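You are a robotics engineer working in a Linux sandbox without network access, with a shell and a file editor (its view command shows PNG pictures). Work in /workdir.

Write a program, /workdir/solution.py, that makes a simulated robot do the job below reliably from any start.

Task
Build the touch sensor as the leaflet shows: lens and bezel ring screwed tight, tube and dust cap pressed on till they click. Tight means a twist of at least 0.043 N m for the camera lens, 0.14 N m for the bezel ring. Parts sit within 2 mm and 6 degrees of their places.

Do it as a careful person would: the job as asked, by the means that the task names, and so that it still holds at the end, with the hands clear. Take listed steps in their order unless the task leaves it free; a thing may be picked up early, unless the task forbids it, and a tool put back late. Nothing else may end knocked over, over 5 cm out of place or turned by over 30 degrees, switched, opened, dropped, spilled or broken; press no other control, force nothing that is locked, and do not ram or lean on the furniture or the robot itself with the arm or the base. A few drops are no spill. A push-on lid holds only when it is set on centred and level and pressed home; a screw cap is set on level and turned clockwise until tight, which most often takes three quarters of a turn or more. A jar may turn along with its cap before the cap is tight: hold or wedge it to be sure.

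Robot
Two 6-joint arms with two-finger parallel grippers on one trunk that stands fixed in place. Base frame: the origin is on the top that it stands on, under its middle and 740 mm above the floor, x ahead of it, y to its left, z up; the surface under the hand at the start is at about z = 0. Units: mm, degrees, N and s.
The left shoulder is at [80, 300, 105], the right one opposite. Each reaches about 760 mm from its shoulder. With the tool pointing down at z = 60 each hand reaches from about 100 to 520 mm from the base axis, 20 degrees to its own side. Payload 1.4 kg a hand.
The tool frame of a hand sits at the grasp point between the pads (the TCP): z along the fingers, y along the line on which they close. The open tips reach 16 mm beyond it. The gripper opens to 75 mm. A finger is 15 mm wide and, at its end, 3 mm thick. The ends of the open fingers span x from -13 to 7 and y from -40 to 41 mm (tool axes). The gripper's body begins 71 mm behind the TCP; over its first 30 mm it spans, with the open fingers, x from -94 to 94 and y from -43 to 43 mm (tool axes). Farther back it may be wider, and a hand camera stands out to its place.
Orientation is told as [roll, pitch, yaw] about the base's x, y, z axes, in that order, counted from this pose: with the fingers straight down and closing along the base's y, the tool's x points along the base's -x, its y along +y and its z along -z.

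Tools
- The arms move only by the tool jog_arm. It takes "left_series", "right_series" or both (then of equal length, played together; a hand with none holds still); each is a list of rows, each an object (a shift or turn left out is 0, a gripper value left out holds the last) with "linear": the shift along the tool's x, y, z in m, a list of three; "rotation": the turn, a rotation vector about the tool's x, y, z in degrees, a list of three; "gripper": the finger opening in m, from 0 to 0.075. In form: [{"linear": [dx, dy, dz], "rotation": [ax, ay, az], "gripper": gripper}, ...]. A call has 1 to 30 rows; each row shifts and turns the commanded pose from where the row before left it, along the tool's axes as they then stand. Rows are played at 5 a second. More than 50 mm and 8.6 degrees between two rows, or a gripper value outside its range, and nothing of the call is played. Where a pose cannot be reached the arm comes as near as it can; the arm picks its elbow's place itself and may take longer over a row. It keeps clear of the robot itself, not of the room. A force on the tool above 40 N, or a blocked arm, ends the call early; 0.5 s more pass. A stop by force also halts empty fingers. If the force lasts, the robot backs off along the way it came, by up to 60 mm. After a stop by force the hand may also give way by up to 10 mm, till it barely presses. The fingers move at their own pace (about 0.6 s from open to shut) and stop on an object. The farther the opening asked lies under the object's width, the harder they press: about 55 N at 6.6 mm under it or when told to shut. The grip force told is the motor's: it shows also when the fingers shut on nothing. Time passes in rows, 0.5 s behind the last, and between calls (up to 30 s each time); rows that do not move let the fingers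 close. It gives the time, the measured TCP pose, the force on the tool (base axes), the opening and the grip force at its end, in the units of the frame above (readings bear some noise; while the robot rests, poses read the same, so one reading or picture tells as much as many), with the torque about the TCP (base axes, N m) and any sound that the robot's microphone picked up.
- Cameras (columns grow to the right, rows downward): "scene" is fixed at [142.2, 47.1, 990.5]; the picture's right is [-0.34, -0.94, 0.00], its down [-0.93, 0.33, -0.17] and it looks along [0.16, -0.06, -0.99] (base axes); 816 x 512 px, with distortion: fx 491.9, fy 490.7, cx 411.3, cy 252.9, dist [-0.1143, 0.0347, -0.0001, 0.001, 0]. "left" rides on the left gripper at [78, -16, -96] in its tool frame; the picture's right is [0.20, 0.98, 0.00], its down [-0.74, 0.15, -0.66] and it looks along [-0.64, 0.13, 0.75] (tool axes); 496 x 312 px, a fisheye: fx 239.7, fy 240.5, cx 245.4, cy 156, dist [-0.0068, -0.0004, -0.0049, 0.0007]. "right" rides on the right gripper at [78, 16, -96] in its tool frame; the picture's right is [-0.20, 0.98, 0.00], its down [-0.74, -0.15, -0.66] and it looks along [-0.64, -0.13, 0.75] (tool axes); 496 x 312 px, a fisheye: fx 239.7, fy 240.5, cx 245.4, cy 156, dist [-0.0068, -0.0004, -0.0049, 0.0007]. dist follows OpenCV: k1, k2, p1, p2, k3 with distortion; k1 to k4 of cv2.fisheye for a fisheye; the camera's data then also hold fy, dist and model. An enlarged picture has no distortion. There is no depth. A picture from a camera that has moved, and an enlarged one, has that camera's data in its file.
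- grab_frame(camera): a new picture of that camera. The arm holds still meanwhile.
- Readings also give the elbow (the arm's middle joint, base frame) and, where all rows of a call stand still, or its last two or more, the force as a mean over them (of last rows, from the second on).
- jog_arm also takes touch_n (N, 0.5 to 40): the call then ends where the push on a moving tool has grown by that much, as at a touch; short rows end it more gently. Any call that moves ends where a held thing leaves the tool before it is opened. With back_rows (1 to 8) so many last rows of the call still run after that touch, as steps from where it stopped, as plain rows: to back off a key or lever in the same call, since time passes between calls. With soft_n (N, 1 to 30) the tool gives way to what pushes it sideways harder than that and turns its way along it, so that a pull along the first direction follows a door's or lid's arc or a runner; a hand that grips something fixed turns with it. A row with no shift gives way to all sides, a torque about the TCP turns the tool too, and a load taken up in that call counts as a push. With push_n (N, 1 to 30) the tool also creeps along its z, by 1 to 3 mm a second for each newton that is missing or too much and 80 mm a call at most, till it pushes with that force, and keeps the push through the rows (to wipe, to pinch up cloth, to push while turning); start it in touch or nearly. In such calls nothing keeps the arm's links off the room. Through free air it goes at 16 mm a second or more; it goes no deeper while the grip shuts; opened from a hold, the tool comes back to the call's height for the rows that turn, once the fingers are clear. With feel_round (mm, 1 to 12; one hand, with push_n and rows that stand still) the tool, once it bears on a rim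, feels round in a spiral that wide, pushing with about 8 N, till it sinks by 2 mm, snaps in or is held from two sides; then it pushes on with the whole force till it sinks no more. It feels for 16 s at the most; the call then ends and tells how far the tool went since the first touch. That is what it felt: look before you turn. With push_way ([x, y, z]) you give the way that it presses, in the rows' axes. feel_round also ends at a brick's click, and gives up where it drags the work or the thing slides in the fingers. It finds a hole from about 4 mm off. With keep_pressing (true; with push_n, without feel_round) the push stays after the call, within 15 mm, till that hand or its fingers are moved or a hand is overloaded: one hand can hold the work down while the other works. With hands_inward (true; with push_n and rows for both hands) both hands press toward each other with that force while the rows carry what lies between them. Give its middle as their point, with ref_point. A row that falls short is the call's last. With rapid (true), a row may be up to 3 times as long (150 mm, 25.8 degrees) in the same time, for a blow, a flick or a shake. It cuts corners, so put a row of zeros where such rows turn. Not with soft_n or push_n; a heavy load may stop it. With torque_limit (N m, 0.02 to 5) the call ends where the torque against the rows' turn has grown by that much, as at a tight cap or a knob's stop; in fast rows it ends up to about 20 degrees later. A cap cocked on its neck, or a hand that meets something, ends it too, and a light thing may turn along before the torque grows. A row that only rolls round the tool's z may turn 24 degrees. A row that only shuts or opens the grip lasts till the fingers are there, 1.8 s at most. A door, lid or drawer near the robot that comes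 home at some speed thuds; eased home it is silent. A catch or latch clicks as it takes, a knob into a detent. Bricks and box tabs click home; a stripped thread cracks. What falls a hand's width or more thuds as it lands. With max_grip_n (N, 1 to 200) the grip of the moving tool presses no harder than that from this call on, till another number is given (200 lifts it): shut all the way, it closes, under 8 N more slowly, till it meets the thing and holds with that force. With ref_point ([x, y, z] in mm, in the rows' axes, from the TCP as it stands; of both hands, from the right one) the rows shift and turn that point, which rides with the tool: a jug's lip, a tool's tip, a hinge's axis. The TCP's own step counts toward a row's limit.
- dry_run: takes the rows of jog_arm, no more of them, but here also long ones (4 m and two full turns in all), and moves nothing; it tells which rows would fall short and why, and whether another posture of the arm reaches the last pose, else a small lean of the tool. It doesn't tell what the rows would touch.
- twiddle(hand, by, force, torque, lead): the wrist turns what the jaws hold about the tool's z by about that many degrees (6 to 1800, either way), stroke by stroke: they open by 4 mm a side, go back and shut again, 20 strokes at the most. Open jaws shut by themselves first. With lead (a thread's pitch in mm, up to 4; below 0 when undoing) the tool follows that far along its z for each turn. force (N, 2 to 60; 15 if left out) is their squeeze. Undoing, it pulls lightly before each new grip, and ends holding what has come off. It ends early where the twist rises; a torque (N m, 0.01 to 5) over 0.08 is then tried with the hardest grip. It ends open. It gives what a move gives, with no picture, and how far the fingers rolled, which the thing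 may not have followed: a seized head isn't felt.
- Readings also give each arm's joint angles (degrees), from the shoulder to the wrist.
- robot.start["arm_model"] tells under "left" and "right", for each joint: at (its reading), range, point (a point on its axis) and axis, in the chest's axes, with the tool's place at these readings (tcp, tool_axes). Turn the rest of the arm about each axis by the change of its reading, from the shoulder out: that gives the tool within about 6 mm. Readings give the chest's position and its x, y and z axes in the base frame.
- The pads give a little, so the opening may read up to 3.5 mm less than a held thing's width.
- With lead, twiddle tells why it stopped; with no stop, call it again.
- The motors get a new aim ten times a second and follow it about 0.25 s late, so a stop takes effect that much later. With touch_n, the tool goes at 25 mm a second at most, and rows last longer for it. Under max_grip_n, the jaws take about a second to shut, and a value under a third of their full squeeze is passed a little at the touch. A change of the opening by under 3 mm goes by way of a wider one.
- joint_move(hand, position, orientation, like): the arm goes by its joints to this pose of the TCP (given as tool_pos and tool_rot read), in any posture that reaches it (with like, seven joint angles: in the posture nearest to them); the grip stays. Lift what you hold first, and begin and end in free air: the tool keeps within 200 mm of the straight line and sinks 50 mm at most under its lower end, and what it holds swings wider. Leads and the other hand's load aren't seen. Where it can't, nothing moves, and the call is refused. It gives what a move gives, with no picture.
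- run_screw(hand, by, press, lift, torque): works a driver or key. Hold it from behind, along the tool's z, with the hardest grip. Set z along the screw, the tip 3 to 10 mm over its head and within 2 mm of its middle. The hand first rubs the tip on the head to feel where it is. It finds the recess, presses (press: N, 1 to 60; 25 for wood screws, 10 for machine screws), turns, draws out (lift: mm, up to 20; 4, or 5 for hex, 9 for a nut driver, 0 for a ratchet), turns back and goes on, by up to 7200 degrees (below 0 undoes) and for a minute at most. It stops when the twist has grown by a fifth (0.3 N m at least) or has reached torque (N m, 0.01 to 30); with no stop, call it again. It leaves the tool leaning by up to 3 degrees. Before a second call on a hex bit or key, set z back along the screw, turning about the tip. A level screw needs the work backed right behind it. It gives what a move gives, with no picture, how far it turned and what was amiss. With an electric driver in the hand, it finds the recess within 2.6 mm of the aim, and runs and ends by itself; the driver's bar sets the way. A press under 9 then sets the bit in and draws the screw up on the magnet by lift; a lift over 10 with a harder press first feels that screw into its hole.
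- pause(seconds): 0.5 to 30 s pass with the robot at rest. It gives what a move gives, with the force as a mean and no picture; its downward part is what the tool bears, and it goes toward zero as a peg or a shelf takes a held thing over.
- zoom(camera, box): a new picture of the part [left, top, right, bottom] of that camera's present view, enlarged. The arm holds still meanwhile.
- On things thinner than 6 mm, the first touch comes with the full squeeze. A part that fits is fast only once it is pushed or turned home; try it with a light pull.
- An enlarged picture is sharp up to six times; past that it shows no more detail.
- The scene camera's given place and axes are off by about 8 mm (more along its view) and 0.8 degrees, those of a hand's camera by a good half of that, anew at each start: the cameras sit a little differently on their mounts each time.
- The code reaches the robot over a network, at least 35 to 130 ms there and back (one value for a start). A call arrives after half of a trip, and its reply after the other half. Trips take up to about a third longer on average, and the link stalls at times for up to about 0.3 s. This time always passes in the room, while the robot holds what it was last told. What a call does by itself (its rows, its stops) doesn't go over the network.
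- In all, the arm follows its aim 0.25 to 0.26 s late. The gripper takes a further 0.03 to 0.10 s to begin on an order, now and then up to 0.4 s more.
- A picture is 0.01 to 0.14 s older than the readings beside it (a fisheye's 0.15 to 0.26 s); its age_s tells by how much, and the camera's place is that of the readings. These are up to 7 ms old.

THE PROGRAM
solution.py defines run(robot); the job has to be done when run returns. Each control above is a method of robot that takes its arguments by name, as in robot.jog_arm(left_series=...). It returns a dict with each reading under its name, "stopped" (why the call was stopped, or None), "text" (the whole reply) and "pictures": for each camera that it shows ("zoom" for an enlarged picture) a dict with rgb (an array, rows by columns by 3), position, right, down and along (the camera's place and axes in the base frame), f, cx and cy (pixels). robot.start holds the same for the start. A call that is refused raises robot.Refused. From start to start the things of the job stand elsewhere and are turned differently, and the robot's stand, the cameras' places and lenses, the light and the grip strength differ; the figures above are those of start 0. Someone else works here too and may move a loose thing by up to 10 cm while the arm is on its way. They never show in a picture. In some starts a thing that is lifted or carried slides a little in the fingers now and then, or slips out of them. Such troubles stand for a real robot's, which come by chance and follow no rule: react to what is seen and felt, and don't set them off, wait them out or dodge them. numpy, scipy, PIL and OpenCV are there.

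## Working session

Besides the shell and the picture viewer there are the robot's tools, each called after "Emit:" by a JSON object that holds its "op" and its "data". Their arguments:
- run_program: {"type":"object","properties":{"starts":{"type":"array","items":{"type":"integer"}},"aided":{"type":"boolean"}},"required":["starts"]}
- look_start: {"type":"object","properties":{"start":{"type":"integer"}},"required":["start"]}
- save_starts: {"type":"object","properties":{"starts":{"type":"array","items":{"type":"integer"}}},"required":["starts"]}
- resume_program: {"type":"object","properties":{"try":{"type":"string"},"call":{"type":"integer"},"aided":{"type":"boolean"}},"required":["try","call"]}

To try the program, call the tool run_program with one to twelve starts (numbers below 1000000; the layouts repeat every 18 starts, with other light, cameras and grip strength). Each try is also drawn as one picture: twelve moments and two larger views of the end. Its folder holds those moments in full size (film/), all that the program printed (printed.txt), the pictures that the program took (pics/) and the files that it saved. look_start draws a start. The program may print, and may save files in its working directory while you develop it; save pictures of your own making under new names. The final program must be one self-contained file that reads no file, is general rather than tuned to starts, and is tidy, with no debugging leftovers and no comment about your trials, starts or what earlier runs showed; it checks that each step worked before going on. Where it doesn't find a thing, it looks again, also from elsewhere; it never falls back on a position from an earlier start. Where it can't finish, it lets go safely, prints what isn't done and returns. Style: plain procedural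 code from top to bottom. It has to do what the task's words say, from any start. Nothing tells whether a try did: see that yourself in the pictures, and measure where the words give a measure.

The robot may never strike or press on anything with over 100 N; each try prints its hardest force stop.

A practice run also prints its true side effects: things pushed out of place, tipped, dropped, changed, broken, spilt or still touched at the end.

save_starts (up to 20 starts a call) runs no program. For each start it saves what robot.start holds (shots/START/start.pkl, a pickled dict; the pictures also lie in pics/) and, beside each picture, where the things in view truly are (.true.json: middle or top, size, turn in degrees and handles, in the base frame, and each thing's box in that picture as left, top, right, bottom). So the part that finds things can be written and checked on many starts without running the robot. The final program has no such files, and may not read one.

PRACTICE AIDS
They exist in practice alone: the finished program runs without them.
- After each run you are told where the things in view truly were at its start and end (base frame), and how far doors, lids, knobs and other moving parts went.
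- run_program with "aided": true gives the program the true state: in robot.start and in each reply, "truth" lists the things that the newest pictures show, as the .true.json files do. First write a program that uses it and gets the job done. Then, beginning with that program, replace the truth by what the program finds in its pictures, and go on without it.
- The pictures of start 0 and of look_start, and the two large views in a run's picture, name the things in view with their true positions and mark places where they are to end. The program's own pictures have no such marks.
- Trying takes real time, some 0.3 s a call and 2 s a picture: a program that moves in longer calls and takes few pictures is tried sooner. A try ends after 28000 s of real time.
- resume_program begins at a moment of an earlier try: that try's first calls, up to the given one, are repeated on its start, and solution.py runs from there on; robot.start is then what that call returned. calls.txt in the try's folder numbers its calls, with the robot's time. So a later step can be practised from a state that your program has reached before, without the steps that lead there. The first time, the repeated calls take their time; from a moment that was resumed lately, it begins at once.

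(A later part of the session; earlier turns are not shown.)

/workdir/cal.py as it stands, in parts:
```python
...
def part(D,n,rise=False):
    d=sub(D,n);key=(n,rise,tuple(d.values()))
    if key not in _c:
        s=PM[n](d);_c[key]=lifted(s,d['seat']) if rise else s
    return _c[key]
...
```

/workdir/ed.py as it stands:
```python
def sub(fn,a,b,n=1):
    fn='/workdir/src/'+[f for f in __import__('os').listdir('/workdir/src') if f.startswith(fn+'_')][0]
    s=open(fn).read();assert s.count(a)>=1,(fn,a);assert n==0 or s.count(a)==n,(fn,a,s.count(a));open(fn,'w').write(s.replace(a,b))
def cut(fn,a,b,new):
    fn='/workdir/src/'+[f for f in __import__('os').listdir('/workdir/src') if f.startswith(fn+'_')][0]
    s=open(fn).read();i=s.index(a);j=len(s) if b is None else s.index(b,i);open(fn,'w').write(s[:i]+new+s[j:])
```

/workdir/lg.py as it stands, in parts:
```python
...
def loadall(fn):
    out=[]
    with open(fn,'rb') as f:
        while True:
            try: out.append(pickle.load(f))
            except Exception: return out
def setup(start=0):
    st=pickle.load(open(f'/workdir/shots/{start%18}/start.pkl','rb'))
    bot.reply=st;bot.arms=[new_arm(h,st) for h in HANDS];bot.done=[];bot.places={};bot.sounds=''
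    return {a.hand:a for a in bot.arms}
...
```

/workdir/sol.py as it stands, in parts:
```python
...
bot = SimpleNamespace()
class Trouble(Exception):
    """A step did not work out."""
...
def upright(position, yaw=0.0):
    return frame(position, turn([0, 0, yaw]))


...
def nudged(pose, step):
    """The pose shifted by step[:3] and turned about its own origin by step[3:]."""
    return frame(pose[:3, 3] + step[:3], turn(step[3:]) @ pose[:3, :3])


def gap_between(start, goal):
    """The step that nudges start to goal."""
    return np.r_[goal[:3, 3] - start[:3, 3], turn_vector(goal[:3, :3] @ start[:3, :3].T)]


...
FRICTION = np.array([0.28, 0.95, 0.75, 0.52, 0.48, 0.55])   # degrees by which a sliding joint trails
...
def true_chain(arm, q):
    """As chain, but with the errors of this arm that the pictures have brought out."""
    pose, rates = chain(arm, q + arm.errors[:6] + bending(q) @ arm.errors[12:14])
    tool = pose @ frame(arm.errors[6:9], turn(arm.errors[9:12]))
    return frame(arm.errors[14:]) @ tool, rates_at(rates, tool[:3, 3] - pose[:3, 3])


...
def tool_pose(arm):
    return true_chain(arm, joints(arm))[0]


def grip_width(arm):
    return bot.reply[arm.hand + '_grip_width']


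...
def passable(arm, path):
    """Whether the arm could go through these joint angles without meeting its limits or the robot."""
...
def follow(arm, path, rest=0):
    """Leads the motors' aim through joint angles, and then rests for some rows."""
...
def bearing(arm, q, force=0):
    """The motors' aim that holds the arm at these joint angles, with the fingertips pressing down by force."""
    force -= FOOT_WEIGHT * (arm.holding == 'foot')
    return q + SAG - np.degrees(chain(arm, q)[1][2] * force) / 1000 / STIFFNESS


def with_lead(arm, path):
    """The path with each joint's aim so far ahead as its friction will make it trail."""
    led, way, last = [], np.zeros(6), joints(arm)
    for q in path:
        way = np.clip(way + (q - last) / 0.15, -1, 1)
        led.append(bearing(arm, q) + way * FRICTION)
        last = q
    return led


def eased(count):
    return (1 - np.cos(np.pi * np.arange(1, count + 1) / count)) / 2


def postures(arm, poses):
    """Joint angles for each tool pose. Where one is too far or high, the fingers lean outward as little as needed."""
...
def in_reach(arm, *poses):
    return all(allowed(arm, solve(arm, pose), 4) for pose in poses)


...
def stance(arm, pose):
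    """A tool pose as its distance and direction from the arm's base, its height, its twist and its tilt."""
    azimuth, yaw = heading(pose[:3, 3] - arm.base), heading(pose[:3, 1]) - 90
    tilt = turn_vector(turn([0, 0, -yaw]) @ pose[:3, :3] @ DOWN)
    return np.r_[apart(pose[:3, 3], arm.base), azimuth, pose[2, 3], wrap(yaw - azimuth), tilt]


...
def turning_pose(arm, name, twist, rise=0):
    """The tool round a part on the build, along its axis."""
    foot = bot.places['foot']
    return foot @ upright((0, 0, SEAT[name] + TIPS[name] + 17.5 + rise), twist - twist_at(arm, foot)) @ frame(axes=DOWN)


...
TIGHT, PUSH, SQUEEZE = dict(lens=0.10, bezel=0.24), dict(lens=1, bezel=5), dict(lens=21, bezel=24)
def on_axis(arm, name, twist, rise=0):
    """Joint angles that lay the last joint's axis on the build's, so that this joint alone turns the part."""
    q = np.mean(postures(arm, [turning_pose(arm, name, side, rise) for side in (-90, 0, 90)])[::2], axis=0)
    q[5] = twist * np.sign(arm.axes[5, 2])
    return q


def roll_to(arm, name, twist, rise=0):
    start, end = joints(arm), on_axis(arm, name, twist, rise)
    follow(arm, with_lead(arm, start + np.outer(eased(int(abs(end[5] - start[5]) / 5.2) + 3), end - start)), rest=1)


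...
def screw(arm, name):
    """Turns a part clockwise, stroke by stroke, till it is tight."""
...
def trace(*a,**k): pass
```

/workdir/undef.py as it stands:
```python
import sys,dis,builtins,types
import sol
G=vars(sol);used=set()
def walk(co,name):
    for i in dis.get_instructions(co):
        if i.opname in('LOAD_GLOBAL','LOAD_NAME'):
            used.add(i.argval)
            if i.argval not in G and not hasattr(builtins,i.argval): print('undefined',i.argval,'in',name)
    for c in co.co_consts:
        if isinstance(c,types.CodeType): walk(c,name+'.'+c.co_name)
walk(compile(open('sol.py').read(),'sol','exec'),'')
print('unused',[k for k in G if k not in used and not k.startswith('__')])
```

```bash
cd /workdir && cat src/i_build.py src/j_main.py
```

```text
# ---------------------------------------------------------------- putting a part on

# Heights at which a part is lined up anew, before it goes down over something.
STOPS = dict(tube=(29,), bezel=(88,))
# How the aim is shifted, along and across the camera's view, from try to try.
SHIFTS = ((0, 0), (0, 0), (1.2, 0), (-1.2, 0), (0, 1.2), (0, -1.2))


def over_foot(arm, height, yaw, shift=(0, 0)):
    """The tool's pose that has the held part on the foot's axis, at this height and yaw."""
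    return bot.places['foot'] @ upright((0, 0, height), yaw) @ frame((*shift, 0)) @ inverse(arm.held)


def held_place(arm):
    """Where the held part is in the foot's frame."""
    return (inverse(bot.places['foot']) @ tool_pose(arm) @ arm.held)[:3, 3]


def come_over_foot(arm):
    """Brings the held part over the foot. Gives the yaw at which it is to go on."""
    name = arm.holding
    for _ in range(4):
        search(['foot'])
        foot = bot.places['foot']
        yaws = [0] if name == 'board' else np.array([0, 30, -30, 60, -60, 90, -90]) - twist_at(arm, foot)
        for yaw in yaws:
            above, seated = over_foot(arm, hover_height(name), yaw), over_foot(arm, SEAT[name], yaw)
            path = in_reach(arm, raised(above, -18), seated) and route(arm, above, [seated])
            if path:
                break
        else:
            raise Trouble(f'the {arm.hand} hand cannot put the {name} on')
        travel(arm, above, path)
        if locate(arm, 'foot') is None:
            del bot.places['foot']
        elif np.hypot(*held_place(arm)[:2]) < 15 and abs(gap_between(foot, bot.places['foot'])[5]) < 12:
            return yaw
    raise Trouble('the foot is not found under the hand')


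def gauge(arm):
    """Measures the held part and the foot under it. Tells whether the foot is still there."""
    shape, foot = shape_of('foot'), bot.places['foot']
    close = measure_held(arm, [(shape, foot)])
    wide = view_of(arm, 'foot', foot, 5)
    found, agreement = fit([wide, close], shape, foot, 5, 5, 1.5, wide.screens + held_screen(arm, wide))
    if agreement > AGREES - 0.04:
        bot.places['foot'] = found
    trace('gauge', held_place(arm), gap_between(foot, found), agreement, keep=(wide, shape, found))
    return agreement > AGREES - 0.04


def shoulder_way(arm):
    """How the held part moves with a degree of the shoulder alone."""
    tool, rates = true_chain(arm, joints(arm))
    return rates_at(rates, tool[:3, :3] @ arm.held[:3, 3])[:3, 1]


def line_up(arm, height, yaw, shift, slack):
    """Holds the part so that the shoulder alone will take it to the foot's axis at this height, 4 mm lower."""
    def goal():
        way = shoulder_way(arm)
        return frame(way / way[2] * 4) @ over_foot(arm, height, yaw, shift)

    regain_step(arm)
    glide(arm, raised(goal(), 2), pace=8)
    for round_ in range(3):
        if not gauge(arm):
            return False
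        miss = np.hypot(*gap_between(tool_pose(arm) @ arm.held, goal() @ arm.held)[:2])
        if miss > 1.4 * slack or round_ == 0:
            settle(arm, goal(), arm.held[:3, 3], slack, vertical=1.3, angular=0.7, tries=10)
        if miss < 2.5 * slack and round_ > 0 or slack > 0.9:
            break
    return True


def sink(arm, height):
    """Lowers the part to a height, or till it bears. The other joints stay stuck, so the part cannot stray."""
    step = 1 / abs(shoulder_way(arm)[2])
    aim = joints(arm) + SAG
    aim[1] += FRICTION[1] + 1.5 * step
    for _ in range(12):
        aim[1] += 1.5 * step
        follow(arm, [aim.copy()])
        if held_place(arm)[2] < height or (aim - SAG - joints(arm))[1] > FRICTION[1] + 4 * step:
            break
    trace('sunk', held_place(arm), _)


def press(arm, yaw, shift, force):
    """Presses the part down, rocking the wrist a little against friction. Gives the height that it comes to."""
    aim = bearing(arm, postures(arm, [over_foot(arm, held_place(arm)[2], yaw, shift)])[0], force)
    aim[1] += FRICTION[1]
    rocking = [aim + 0.9 * np.r_[0, 0, 0, along(angle)] for angle in range(0, 480, 60)]
    follow(arm, list(np.linspace(arm.aim, aim, 3)[1:]) + rocking + [aim])
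    trace('pressed', force, held_place(arm), bot.reply[arm.hand + '_wrist_force'], bot.reply.get('heard'))
    return held_place(arm)[2]


def slide_home(arm, yaw, shift):
    """Lets a part in as far as it goes without force. Tells whether it went."""
    name = arm.holding
    rest = THREADS.get(name, SEAT[name])
    entered = ENTRY[name] - min(3, 0.55 * (ENTRY[name] - rest))
    sink(arm, entered - 0.5)
    if held_place(arm)[2] > entered and all(press(arm, yaw, shift, force) > entered for force in (2, 4)):
        return False
    if held_place(arm)[2] > rest + 3:
        glide(arm, over_foot(arm, rest, yaw), pace=3, rest=0)
    return any(press(arm, yaw, (0, 0), force) < rest + 2 for force in (2, 4, 7))


def snap_home(arm, yaw, shift):
    """Presses a part on till it clicks. Tells whether it did."""
    name, bot.sounds = arm.holding, ''
    sink(arm, ENTRY[name] - 3)
    for force in (3, 6, 10, 14, 18, 22, 26, 30):
        height = press(arm, yaw, shift, force)
        if 'snap' in bot.sounds or 'click' in bot.sounds:
            press(arm, yaw, (0, 0), force)
            return True
        if force >= 6 and height > ENTRY[name] + 2.5:
            break
    return False


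def insert(arm):
    """Puts the held part in its place on the foot and lets go."""
    name, yaw = arm.holding, None
    for shift in SHIFTS:
        if yaw is None:
            yaw = come_over_foot(arm)
            if not all(line_up(arm, height - 4, yaw, (0, 0), 1.0) for height in STOPS.get(name, ())):
                yaw = None
                continue
        if not line_up(arm, ENTRY[name] - 0.5, yaw, shift, 0.45 if name == 'board' else 0.65):
            yaw = None
        elif (snap_home if name in SNAPS else slide_home)(arm, yaw, shift):
            if name in SNAPS:
                relax(arm, 4)
            bot.on_build = True
            let_go(arm)
            return
        else:
            relax(arm, 3)
            glide(arm, raised(tool_pose(arm), ENTRY[name] + 5 - held_place(arm)[2]), pace=4)
    raise Trouble(f'the {name} does not go on')


def turning_pose(arm, name, twist, rise=0):
    """The tool round a part on the build, along its axis."""
    foot = bot.places['foot']
    return foot @ upright((0, 0, SEAT[name] + TIPS[name] + 17.5 + rise), twist - twist_at(arm, foot)) @ frame(axes=DOWN)


def clear_of(name):
    """How far the fingers rise from their grip on a part to be clear of it."""
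    return HEIGHT[name] - TIPS[name] + 14


def visit_foot(name):
    """Brings an empty hand over the part that is on the build. Gives its arm."""
    for _ in range(4):
        search(['foot'])
        foot = bot.places['foot']
        arm = min(bot.arms, key=lambda other: abs(apart(foot[:3, 3], other.base) - 270) + 30 * other.parked)
        set_fingers(arm, 75, squeeze=200)
        goals = (turning_pose(arm, name, twist, clear_of(name) + 8) for twist in (0, 45, -45, 90, -90))
        travel(arm, next((goal for goal in goals if route(arm, goal)), turning_pose(arm, name, 0, clear_of(name))))
        if locate(arm, 'foot') is None:
            del bot.places['foot']
        elif apart(foot[:3, 3], bot.places['foot'][:3, 3]) < 15:
            return arm
    raise Trouble('the foot is not found under the hand')


def find_foot_under(arm, name, rise):
    """Measures the foot past the fingers and a part that stands so high over its seat."""
    before = bot.places['foot']
    view = view_of(arm, 'foot', before, 12)
    view.screens.append((SHAPES[name], before @ frame((0, 0, SEAT[name] + rise))))
    pose = recognise(view, 'foot', before, 12, 6, 1.5, 24, AGREES - 0.04)
    if pose is None:
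        raise Trouble('the foot is no longer where it was seen')
    bot.places['foot'] = pose
    return view


def inspect(arm, name):
    """Looks at a part that was let go on the build. Gives how high over its seat it stands; None if it is askew."""
    if grip_width(arm) < 70:
        set_fingers(arm, 75)
    find_foot_under(arm, name, 1)
    foot = bot.places['foot']
    view = view_of(arm, name, foot @ frame((0, 0, SEAT[name])), 14)
    screens = view.screens + [(shape_of('foot'), foot)]
    starts = [foot @ frame((0, 0, SEAT[name] + rise)) for rise in (0, 2.5, 5, 8)]
    pose, agreement = max((refine([view], SHAPES[name], start, start, [0.2, 0.2, 5, 2, 2, 3], screens)
                           for start in starts), key=lambda pair: pair[1])
    bot.places[name], offset = pose, inverse(foot) @ pose
    trace('inspect', name, offset[:3, 3] - (0, 0, SEAT[name]), tilt_of(offset), agreement, keep=(view, SHAPES[name], pose))
    straight = agreement > AGREES - 0.05 and np.hypot(*offset[:2, 3]) < 2.2 and tilt_of(offset) < 5
    return offset[2, 3] - SEAT[name] if straight else None


# ---------------------------------------------------------------- screwing

# The twist that counts as tight (N m), the push while turning, and the squeeze, at which the pads slip before
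# the thread can come to harm.
TIGHT, PUSH, SQUEEZE = dict(lens=0.10, bezel=0.24), dict(lens=1, bezel=5), dict(lens=21, bezel=24)


def on_axis(arm, name, twist, rise=0):
    """Joint angles that lay the last joint's axis on the build's, so that this joint alone turns the part."""
    q = np.mean(postures(arm, [turning_pose(arm, name, side, rise) for side in (-90, 0, 90)])[::2], axis=0)
    q[5] = twist * np.sign(arm.axes[5, 2])
    return q


def roll_to(arm, name, twist, rise=0):
    start, end = joints(arm), on_axis(arm, name, twist, rise)
    follow(arm, with_lead(arm, start + np.outer(eased(int(abs(end[5] - start[5]) / 5.2) + 3), end - start)), rest=1)


def stroke_ends(arm, name):
    """The twists between which the hand can roll round a part."""
    for ends in ((105, -105), (60, -105), (105, -60), (60, -60), (20, -80), (80, -20), (30, -30)):
        twists = np.r_[np.linspace(stance(arm, tool_pose(arm))[3], ends[0], 10), np.linspace(*ends, 15)]
        if passable(arm, [on_axis(arm, name, twist) for twist in twists]):
            return ends
    raise Trouble(f'there is no room to turn the {name}')


def turn_on(arm, name, angle):
    """Turns the gripped part clockwise while the other joints yield to it. Gives the twist that it takes."""
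    aim = bearing(arm, joints(arm), PUSH[name])
    aim[1] += 0.7 * FRICTION[1]
    aim[5] = arm.aim[5] - angle * np.sign(arm.axes[5, 2])
    follow(arm, [aim])
    trace('turn', stance(arm, tool_pose(arm))[3], bot.reply[arm.hand + '_torque'][2], grip_width(arm), bot.reply.get('heard', ''))
    return bot.reply[arm.hand + '_torque'][2]


def screw(arm, name):
    """Turns a part clockwise, stroke by stroke, till it is tight."""
    regain_step(arm)
    first, last = stroke_ends(arm, name)
    arm.anchors.append(None)
    for twist in (last, (first + last) / 2, first):
        roll_to(arm, name, twist, clear_of(name))
        view = find_foot_under(arm, name, 3)
        take_note(arm, 'foot', view, bot.places['foot'])
    trace('errors', arm.errors)
    set_fingers(arm, opening_for(name))
    glide(arm, true_chain(arm, on_axis(arm, name, first))[0], pace=10)
    pieces, tight = round((first - last) / 23), False
    for _ in range(int(1900 / (first - last))):
        find_foot_under(arm, name, 2)
        settle(arm, true_chain(arm, on_axis(arm, name, first))[0], (0, 0, 12), 1.0, vertical=1.5, angular=0.7, tries=6)
        set_fingers(arm, 0, SQUEEZE[name])
        if not grips(arm, name):
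            raise Trouble(f'the fingers missed the {name}')
        tight = any(turn_on(arm, name, (first - last) / pieces) > TIGHT[name] and turn_on(arm, name, 3) > TIGHT[name]
                    for _ in range(pieces))
        relax(arm)
        set_fingers(arm, opening_for(name), squeeze=200)
        if tight:
            break
        roll_to(arm, name, first)
    glide(arm, raised(tool_pose(arm), clear_of(name)), pace=10)
    if not tight:
        raise Trouble(f'the {name} does not get tight')

# ---------------------------------------------------------------- the job

def free_hands():
    """After a mishap: stands a held thing on the table, or opens the fingers and lifts them clear."""
    for arm in bot.arms:
        if arm.holding and grips(arm, arm.holding):
            set_aside(arm)
        elif not arm.parked:
            arm.holding = None
            relax(arm)
            set_fingers(arm, min(75, grip_width(arm) + 14), squeeze=200)
            here = tool_pose(arm)
            glide(arm, raised(here, max(0, safe_heights(arm, [here[:3, 3]])[0] - here[2, 3])), pace=12)


def add_part(name):
    """Brings one part from wherever it lies to its place. Tells whether it is there, or was only handed on."""
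    if bot.on_build:
        arm = visit_foot(name)
    else:
        search(['foot', name])
        bring_foot_in_reach()
        arm, straight_on = pick_up(name, bot.arms)
        if not straight_on:
            set_aside(arm)
            return False
        insert(arm)
    rise = inspect(arm, name)
    if name in THREADS and rise is not None:
        screw(arm, name)
        rise = inspect(arm, name)
    if rise is None or rise > 1.8:
        bot.on_build = False
        raise Trouble(f'the {name} is not in its place')
    return True


def get_ready():
    scan_scene(bot.robot.start['pictures']['scene'], [])
    for arm in bot.arms:
        regain_step(arm)
        follow(arm, with_lead(arm, route(arm, pose_at(arm, 210, 0, 125))), rest=2)
        find_mount(arm)
    search(['foot'] + ORDER)


def run(robot):
    bot.robot, bot.reply, bot.sounds = robot, robot.start, ''
    bot.arms = [new_arm(hand, robot.start) for hand in HANDS]
    bot.places, bot.scene_places, bot.done = {}, {}, []
    bot.mat = np.zeros(PLAN.shape[:2], bool)
    try:
        get_ready()
    except Trouble as trouble:
        print(trouble)
    for name in ORDER:
        bot.failed_grasps, bot.on_build, mishap = [], False, False
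        trace('=====', name, part=name)
        for _ in range(8):
            try:
                if mishap:
                    free_hands()
                mishap = False
                if add_part(name):
                    bot.done.append(name)
                    del bot.places[name]
                    break
            except (Trouble, robot.Refused) as trouble:
                print(f'{name}: {trouble}')
                mishap = True
        else:
            break
    try:
        free_hands()
        make_way_for()
    except (Trouble, robot.Refused) as trouble:
        print(trouble)
    left = ORDER[len(bot.done):]
    print('Not done: ' + ', '.join(left) if left else 'The touch sensor is built.')
```

```bash
cd /workdir && cat tr.py lg.py sm.py build.py ed.py | head -250
```

```text
"""development wrapper: tracing with truth, kept views"""
import sys,pickle,time,os,traceback,builtins
import numpy as np,cv2
np.set_printoptions(precision=1,suppress=True,linewidth=250)
cv2.setNumThreads(1)
TN={'foot':'sensor foot','board':'camera board','ring':'light ring','disc':'acrylic disc','dome':'gel dome','lens':'camera lens','tube':'sensor tube','bezel':'bezel ring','cap':'dust cap','holder':'lens holder'}
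def install(G):
    bot=G['bot'];st=dict(part=None,truth={},n=0,t0=time.time());out=open('out.txt','a')
    def fmt(x):
        if isinstance(x,(float,np.floating)): return f'{x:.2f}'
        return str(x)
    def tstr():
        T=st['truth'];p=T.get(TN.get(st['part']));f=T.get('sensor foot')
        if not p: return ''
        s=f"| {p['centre'][0]:.0f},{p['centre'][1]:.0f} z{p['foot_top_z'][0]:.0f} y{p['yaw']:.0f} t{p['tilt']}"
        if f:
            d=np.array(p['centre'][:2])-f['centre'][:2]
            if np.hypot(*d)<25:
                d=G['turn']([0,0,-f['yaw']])[:2,:2]@d;s=f"| rel {d[0]:.1f},{d[1]:.1f} z{p['foot_top_z'][0]:.0f} y{p['yaw']:.0f} t{p['tilt']}"
            s+=f" F {f['centre'][0]:.0f},{f['centre'][1]:.0f} y{f['yaw']:.0f}"
        return s
    def trace(*a,keep=None,part=None):
        if part: st['part']=part
        tag=''
        if keep:
            v,shape,pose=keep;d={k:x for k,x in vars(v).items() if k not in('sharp','soft','rgb')};d['png']=cv2.imencode('.png',v.rgb,[cv2.IMWRITE_PNG_COMPRESSION,1])[1]
            with open('views.pkl','ab') as f: pickle.dump(dict(n=st['n'],tag=' '.join(map(fmt,a[:2])),args=a,view=d,shape=shape,pose=pose,t=bot.reply['t'],truth=dict(st['truth']),done=list(bot.done),part=st['part'],foot=bot.places.get('foot')),f)
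            tag=f"#{st['n']}";st['n']+=1
        out.write(f"{bot.reply['t']:.0f} {' '.join(map(fmt,a))} {tag} {tstr()}\n");out.flush()
    def pr(*a):
        trace('PRINT',*a);builtins.print(f"{bot.reply['t']:.0f}",*a)
    G['trace']=trace;G['print']=pr
    ask0=G['ask'];lg=open('log.pkl','wb')
    def ask(control,**k):
        try: r=ask0(control,**k)
        except bot.robot.Refused as e: trace('REFUSED',control,str(e)[:200]);raise
        for t in r.get('truth',()):
            o=st['truth'].get(t['name'])
            if o and t['name']!=TN.get(st['part']) and np.hypot(o['centre'][0]-t['centre'][0],o['centre'][1]-t['centre'][1])>25 and t['foot_top_z'][0]<3 and not any(a.holding for a in bot.arms if a.holding=='foot'): trace('MOVED',t['name'],o['centre'],t['centre'],t['tilt'])
            elif o and t['name']==TN.get(st['part']) and np.hypot(o['centre'][0]-t['centre'][0],o['centre'][1]-t['centre'][1])>12 and not any(a.holding for a in bot.arms): trace('MOVED',t['name'],o['centre'],t['centre'],t['tilt'])
            st['truth'][t['name']]=t
        pickle.dump((control,k,{a:b for a,b in r.items() if a not in('pictures','text')},{a.hand:a.aim.copy() for a in bot.arms}),lg);lg.flush()
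        odd=[l for l in r['text'].split('\n') if any(w in l for w in('stopped','out of reach','leant','heard','fall short'))]
        if odd: trace('NOTE',control,[l[:170] for l in odd])
        return r
    G['ask']=ask
    run0=G['run']
    def run(robot):
        for t in robot.start.get('truth',()): st['truth'][t['name']]=t
        try: run0(robot)
        except Exception: out.write(traceback.format_exc());out.flush();raise
        finally:
            for a in bot.arms: trace('errors',a.hand,a.errors)
            trace('END real',time.time()-st['t0'],'cpu',time.process_time())
    G['run']=run
"""log helpers"""
import pickle,sys,io
import numpy as np,cv2
import sol
from sol import *
np.set_printoptions(precision=2,suppress=True,linewidth=200)
def loadall(fn):
    out=[]
    with open(fn,'rb') as f:
        while True:
            try: out.append(pickle.load(f))
            except Exception: return out
def setup(start=0):
    st=pickle.load(open(f'/workdir/shots/{start%18}/start.pkl','rb'))
    bot.reply=st;bot.arms=[new_arm(h,st) for h in HANDS];bot.done=[];bot.places={};bot.sounds=''
    return {a.hand:a for a in bot.arms}
def fat(d):
    v=SimpleNamespace(**d);v.rgb=cv2.imdecode(v.png,1);v.sharp=edge_field(v.rgb,1.0);v.soft=edge_field(v.rgb,3.0);return v
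def draw(view,items,scale=1,gamma=.6):
    im=cv2.resize((255*(view.rgb/255.)**gamma).astype(np.uint8),None,fx=scale,fy=scale,interpolation=cv2.INTER_CUBIC)
    for k,(shape,pose,screens) in enumerate(items):
        P,T=visible_edges(view,shape,pose,screens)
        for u in (project(view,carry(pose,P))+.5)*scale-.5:
            cv2.circle(im,tuple(int(round(x*16)) for x in np.clip(u,-1e4,1e4)),int(10+3*scale),((255,0,255),(255,255,0),(0,255,0))[k%3],-1,cv2.LINE_AA,4)
    return im
"""sm.py RUN: one-line-per-event summary of all starts in a run"""
import sys,glob,re
for f in sorted(glob.glob(f'/workdir/runs/{sys.argv[1]}*/out.txt')):
    o=[];press=0;g=0;turn=[];st=0
    def flush():
        global press,g,turn,st
        if g: o.append(f'g{g}p{press}s{st}')
        if turn: o.append(f'turn{len(turn)}:{max(turn[:-2],default=0):.2f}/{turn[-1]:.2f}')
        press=g=st=0;turn=[]
    for l in open(f):
        l=re.sub(' +',' ',l);w=l.split()
        if len(w)<2: continue
        if not w[0].isdigit(): o.append('\n   !'+l.strip()[:150]);continue
        if w[1]=='=====': flush();o.append(f'| {w[2]}@{w[0]}')
        elif w[1]=='gauge': g+=1
        elif w[1]=='pressed': press+=1
        elif w[1]=='settled': st+=int(w[2])
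        elif w[1]=='turn': turn.append(float(w[3]))
        elif w[1]=='set': o.append('relay' if w[3]!='foot' else 'footmove')
        elif w[1]=='inspect' and w[2]!='foot': m=re.findall(r'-?[\d.]+',l.split(w[2],1)[1]);flush();o.append(f'[{m[2]} {m[4]}]')
        elif w[1]=='MOVED': o.append(f'<moved {w[3]}@{w[0]}>')
        elif w[1] in('PRINT','REFUSED') or (w[1]=='NOTE' and 'stopped' in l): flush();o.append(f'\n   *{w[0]} '+' '.join(w[2:])[:130]+'\n   ')
        elif w[1]=='END': flush();o.append(f'END {w[0]} real {w[3]}')
    print(f.split('/')[-2],' '.join(o))
import glob,sys,re
s=''.join(open(f).read() for f in sorted(glob.glob('/workdir/src/[a-z]_*.py'))).rstrip('\n')+'\n'
open('/workdir/sol.py','w').write(s+'\n\ndef trace(*a,**k): pass\n')
if '--dev' in sys.argv:
    open('/workdir/solution.py','w').write(s+"\n\nimport sys; sys.path.insert(0,'/workdir')\nimport tr; tr.install(globals())\n")
if '--final' in sys.argv:
    s=''.join(l for l in s.splitlines(True) if not l.lstrip().startswith('trace('))
    assert 'trace' not in s
    open('/workdir/solution.py','w').write(s)
def sub(fn,a,b,n=1):
    fn='/workdir/src/'+[f for f in __import__('os').listdir('/workdir/src') if f.startswith(fn+'_')][0]
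    s=open(fn).read();assert s.count(a)>=1,(fn,a);assert n==0 or s.count(a)==n,(fn,a,s.count(a));open(fn,'w').write(s.replace(a,b))
def cut(fn,a,b,new):
    fn='/workdir/src/'+[f for f in __import__('os').listdir('/workdir/src') if f.startswith(fn+'_')][0]
    s=open(fn).read();i=s.index(a);j=len(s) if b is None else s.index(b,i);open(fn,'w').write(s[:i]+new+s[j:])
```

```bash
cd /workdir && ls runs/016_start8; tail -n 60 runs/016_start8/calls.txt | cut -c1-200 | head -50
```

```text
calls.txt
film
film.png
log.pkl
out.txt
pics
printed.txt
solution.py
views.pkl
265 396.5 s jog_arm
266 397.3 s jog_arm
267 398.3 s jog_arm
268 400.4 s jog_arm
269 401.6 s jog_arm
270 401.9 s dry_run
271 402.7 s joint_move
272 403.0 s dry_run
273 408.7 s jog_arm
274 408.8 s zoom
275 409.8 s zoom
276 411.0 s zoom
277 412.1 s joint_move
278 412.5 s dry_run
279 418.0 s jog_arm
280 418.1 s zoom
281 424.8 s jog_arm
282 424.9 s zoom
283 431.5 s jog_arm
284 431.6 s zoom
285 433.9 s jog_arm
286 435.7 s jog_arm
287 435.8 s zoom
288 437.8 s jog_arm
289 438.6 s jog_arm
290 439.4 s jog_arm
291 440.2 s jog_arm
292 442.8 s jog_arm
293 443.6 s jog_arm
294 444.6 s jog_arm
295 446.5 s jog_arm
296 447.6 s jog_arm
297 448.0 s dry_run
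298 448.8 s joint_move
299 449.1 s dry_run
300 454.8 s jog_arm
301 454.9 s zoom
302 455.9 s zoom
303 457.1 s zoom
304 458.2 s joint_move
305 458.7 s dry_run
306 464.2 s jog_arm
307 464.3 s zoom
308 471.0 s jog_arm
309 471.1 s zoom
310 477.8 s jog_arm
311 477.9 s zoom
312 480.2 s jog_arm
313 482.0 s jog_arm
314 482.1 s zoom
```

```bash
cd /workdir && cat > t1.py <<'E'
from lg import *
L=loadall('runs/016_start8/log.pkl')
for c,k,r,a in L:
    if 't' in r and 160<r['t']<178:
        s=k.get('left_series') or k.get('right_series') or []
        h='left' if 'left_series' in k else 'right'
        print(r['t'],c,len(s),[x.get('gripper') for x in s][:2],k.get('max_grip_n'),h,r.get(h+'_grip_width'),r.get(h+'_gripper_force'),r.get(h+'_tool_pos'))
print()
L=loadall('runs/016_start3/log.pkl')
for c,k,r,a in L:
    if 't' in r and 55<r['t']<100:
        s=k.get('left_series') or k.get('right_series') or []
        h='left' if 'left_series' in k else 'right'
        print(r['t'],c,len(s),[x.get('gripper') for x in s][:2],k.get('max_grip_n'),h,r.get(h+'_grip_width'),r.get(h+'_gripper_force'),r.get(h+'_tool_pos'), r.get('heard'))
E
python3 t1.py
```

```text
164.7 jog_arm 24 [None, None] None left 74.9 0.1 [125.9, -10.1, 81.7]
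166.9 jog_arm 1 [0.042] None left 42.2 0.2 [126.6, -10.3, 81.8]
168.7 jog_arm 6 [None, None] None left 42.2 0.1 [125.6, -11.8, 61.5]
170.7 jog_arm 1 [None] None left 42.2 0.1 [125.6, -11.6, 61.5]
173.3 jog_arm 1 [0.0] 21 left 0.0 30.5 [125.6, -11.7, 61.7]
174.1 jog_arm 1 [None] None left 0.0 30.1 [125.6, -11.7, 61.7]
174.9 jog_arm 1 [0.014] 200 left 14.2 0.2 [125.8, -11.7, 61.7]
176.8 jog_arm 6 [None, None] None left 14.2 0.2 [126.3, -11.0, 92.0]

55.5 jog_arm 1 [None] None right 37.8 0.1 [424.7, -79.0, 23.8] None
56.3 jog_arm 1 [None] None right 37.8 0.1 [425.2, -79.7, 24.2] None
57.4 jog_arm 1 [0.0] 200 right 14.4 55.1 [425.1, -79.5, 24.3] None
58.8 jog_arm 4 [None, None] None right 14.4 55.6 [424.5, -80.4, 40.5] None
60.8 joint_move 0 [] None right 14.4 54.7 [424.4, -80.3, 40.2] None
67.5 jog_arm 30 [None, None] None right 0.3 42.2 [314.6, -158.8, 45.2] None
68.4 jog_arm 1 [None] None right 0.3 42.4 [314.5, -158.3, 45.4] None
69.3 jog_arm 1 [None] None right 0.3 42.5 [314.5, -158.4, 45.5] None
70.3 jog_arm 1 [0.0143] 200 right 13.8 0.1 [314.5, -158.3, 45.6] None
72.7 jog_arm 8 [None, None] None right 13.8 0.0 [313.7, -158.9, 86.9] None
73.5 joint_move 0 [] None right 13.8 0.1 [313.8, -158.8, 86.6] None
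79.1 jog_arm 23 [None, None] None right 13.8 0.0 [141.9, -527.1, 130.1] None
82.5 jog_arm 1 [0.075] None right 75.1 0.1 [141.9, -527.4, 130.5] None
83.4 joint_move 0 [] None right 75.1 0.0 [142.0, -527.8, 129.8] None
88.2 jog_arm 21 [None, None] None right 75.1 0.2 [309.1, -196.0, 87.2] None
90.4 jog_arm 1 [0.0375] None right 38.1 0.2 [309.4, -195.8, 87.3] None
92.1 jog_arm 5 [None, None] None right 38.1 0.1 [311.7, -197.4, 55.2] None
94.2 jog_arm 5 [None, None] None right 38.1 0.1 [312.6, -197.0, 37.5] None
95.4 jog_arm 1 [None] None right 38.1 0.1 [312.2, -197.2, 35.5] None
96.3 jog_arm 1 [None] None right 38.1 0.0 [312.6, -197.3, 35.0] None
97.5 jog_arm 1 [0.0] 200 right 0.0 42.5 [312.5, -197.4, 35.1] None
98.4 jog_arm 1 [None] None right 0.0 41.9 [312.7, -197.7, 35.1] None
99.4 jog_arm 1 [0.014] 200 right 14.0 0.0 [312.5, -197.2, 35.1] None
```

```bash
cd /workdir && cat > t1.py <<'E'
from lg import *
A=setup(8);arm=A['left']
print(arm.points,arm.axes,arm.tool,arm.limits,arm.at,sep='\n')
bot.places['foot']=upright((159,16,0),-4)
for tw in (-90,-45,0,45,90):
    q=postures(arm,[turning_pose(arm,'lens',tw)])[0];print(tw,q,true_chain(arm,q)[0][:3,3])
for tw in (-105,0,105):
    q=on_axis(arm,'lens',tw);print(tw,q,true_chain(arm,q)[0][:3,3])
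E
python3 t1.py; awk '$1>=140 && $1<=175' runs/016_start8/out.txt | cut -c1-220
```

```text
[[ 59.9 300.1  64.1]
 [ 79.9 299.9 105. ]
 [190.  298.7 345. ]
 [441.9 295.9 357.6]
 [481.3 295.5 283.5]
 [441.7 295.5 248.3]]
[[ 0.    0.   -1.  ]
 [ 0.01  1.    0.  ]
 [ 0.01  1.    0.  ]
 [ 0.01  1.    0.  ]
 [ 1.   -0.01 -0.  ]
 [ 0.    0.01  1.  ]]
[[ -1.    -0.    -0.   397.5 ]
 [ -0.     1.    -0.01 294.  ]
 [  0.    -0.01  -1.   117.4 ]
 [  0.     0.     0.     1.  ]]
[[-148.  173.]
 [ -88.  118.]
 [   2.  175.]
 [ -88.   88.]
 [   2.  178.]
 [-118.  118.]]
[ 0.63 24.64 76.26 79.19 89.37  0.77]
-90 [ 79.08   8.89 110.23  60.88  90.   -81.7 ] [159.   16.   58.8]
-45 [ 76.12  15.07 102.66  62.27  90.   -39.66] [159.   16.   58.8]
0 [70.77 17.49 99.51 63.   90.   -0.  ] [159.   16.   58.8]
45 [ 65.42  15.08 102.65  62.27  90.    39.64] [159.   16.   58.8]
90 [ 62.45   8.91 110.21  60.88  89.99  81.67] [159.   16.   58.8]
-105 [  70.77    8.9   110.22   60.88   90.   -105.  ] [203.91  16.19  58.8 ]
0 [ 70.77   8.9  110.22  60.88  90.     0.  ] [145.59  54.51  58.8 ]
105 [ 70.77   8.9  110.22  60.88  90.   105.  ] [123.67 -11.73  58.8 ]
143 recognise foot 12 [-0.6  0.6  0.4 -0.4  0.1 -0.1] 0.61 #29 | rel 0.0,0.0 z34 y-144 t0 F 159,16 y-4
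143 mark foot [ 1.5 -0.5]  | rel 0.0,0.0 z34 y-144 t0 F 159,16 y-4
143 inspect lens [0.  0.  2.6] 0.18 0.56 #30 | rel 0.0,0.0 z34 y-144 t0 F 159,16 y-4
152 recognise foot 12 [-3.5 -2.3 -3.6 -1.1  0.  -0. ] 0.56 #31 | rel 0.0,0.0 z34 y-144 t0 F 159,16 y-4
152 mark foot [1.5 0. ]  | rel 0.0,0.0 z34 y-144 t0 F 159,16 y-4
158 recognise foot 12 [ 2.1 -2.1  0.1 -0.4 -0.3  0.4] 0.55 #32 | rel 0.0,0.0 z34 y-144 t0 F 159,16 y-4
158 mark foot [ 1.5 -0.5]  | rel 0.0,0.0 z34 y-144 t0 F 159,16 y-4
165 recognise foot 12 [ 0.9  0.4  0.8  0.1 -0.3 -0.1] 0.59 #33 | rel 0.0,0.0 z34 y-144 t0 F 159,16 y-4
165 mark foot [ 1.5 -0.5]  | rel 0.0,0.0 z34 y-144 t0 F 159,16 y-4
165 errors [ 0.2 -0.3  0.5 -1.1  1.1 -0.2  2.2  0.  -0.2 -0.2  0.   0.  -0.2 -0.1 -6.6 -3.1  0.1]  | rel 0.0,0.0 z34 y-144 t0 F 159,16 y-4
169 recognise foot 12 [-0.8 -0.4 -0.1 -0.   0.1 -0.1] 0.55 #34 | rel 0.0,0.0 z34 y-144 t0 F 159,16 y-4
169 mark foot [ 1.5 -0.5]  | rel 0.0,0.0 z34 y-144 t0 F 159,16 y-4
171 settled 0 [-0.5  0.3 -1.   0.  -0.  -0. ]  | rel 0.0,0.0 z34 y-144 t0 F 159,16 y-4
173 PRINT lens: the fingers missed the lens  | rel 0.0,0.0 z34 y-144 t0 F 159,16 y-4
```

```bash
cd /workdir && cat > e1.py <<'E'
from ed import *
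cut('i','def on_axis(','def screw(','''def roll_to(arm, name, twist, rise=0):
    """Swings the open hand round a part."""
    start = stance(arm, tool_pose(arm))[3]
    twists = start + (twist - start) * eased(int(abs(twist - start) / 5.2) + 3)
    follow(arm, with_lead(arm, postures(arm, [turning_pose(arm, name, side, rise) for side in twists])), rest=1)


def stroke_ends(arm, name):
    """The twists between which the hand can swing round a part."""
    for ends in ((105, -105), (60, -105), (105, -60), (60, -60), (20, -80), (80, -20), (30, -30)):
        twists = np.r_[np.linspace(stance(arm, tool_pose(arm))[3], ends[0], 10), np.linspace(ends[0], ends[1] - 8, 15)]
        poses = [turning_pose(arm, name, twist) for twist in twists]
        if in_reach(arm, *poses) and passable(arm, postures(arm, poses)):
            return ends
    raise Trouble(f'there is no room to turn the {name}')


def turn_on(arm, name, angle):
    """Turns the gripped part clockwise from wherever the hand has yielded to. Gives the twist that it takes."""
    here, spin = tool_pose(arm), np.r_[0, 0, 0, -angle * bot.places['foot'][:3, 2]]
    shares = np.linspace(0, 1, int(angle / 7) + 2)[1:]
    follow(arm, with_lead(arm, postures(arm, [nudged(here, spin * share) for share in shares]), PUSH[name]))
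    trace('turn', stance(arm, tool_pose(arm))[3], bot.reply[arm.hand + '_torque'][2], grip_width(arm), gap_between(turning_pose(arm, name, stance(arm, tool_pose(arm))[3]), tool_pose(arm)), bot.reply[arm.hand + '_wrist_force'], bot.reply.get('heard', ''))
    return bot.reply[arm.hand + '_torque'][2]


''')
sub('i','true_chain(arm, on_axis(arm, name, first))[0]','turning_pose(arm, name, first)',2)
sub('i','pieces, tight = round((first - last) / 23), False','pieces, tight = round((first - last) / 20), False')
sub('b','def with_lead(arm, path):','def with_lead(arm, path, force=0):')
sub('b','led.append(bearing(arm, q) + way * FRICTION)','led.append(bearing(arm, q, force) + way * FRICTION)')
E
python3 e1.py && python3 build.py --dev && python3 undef.py
```

```text
unused ['run']
```

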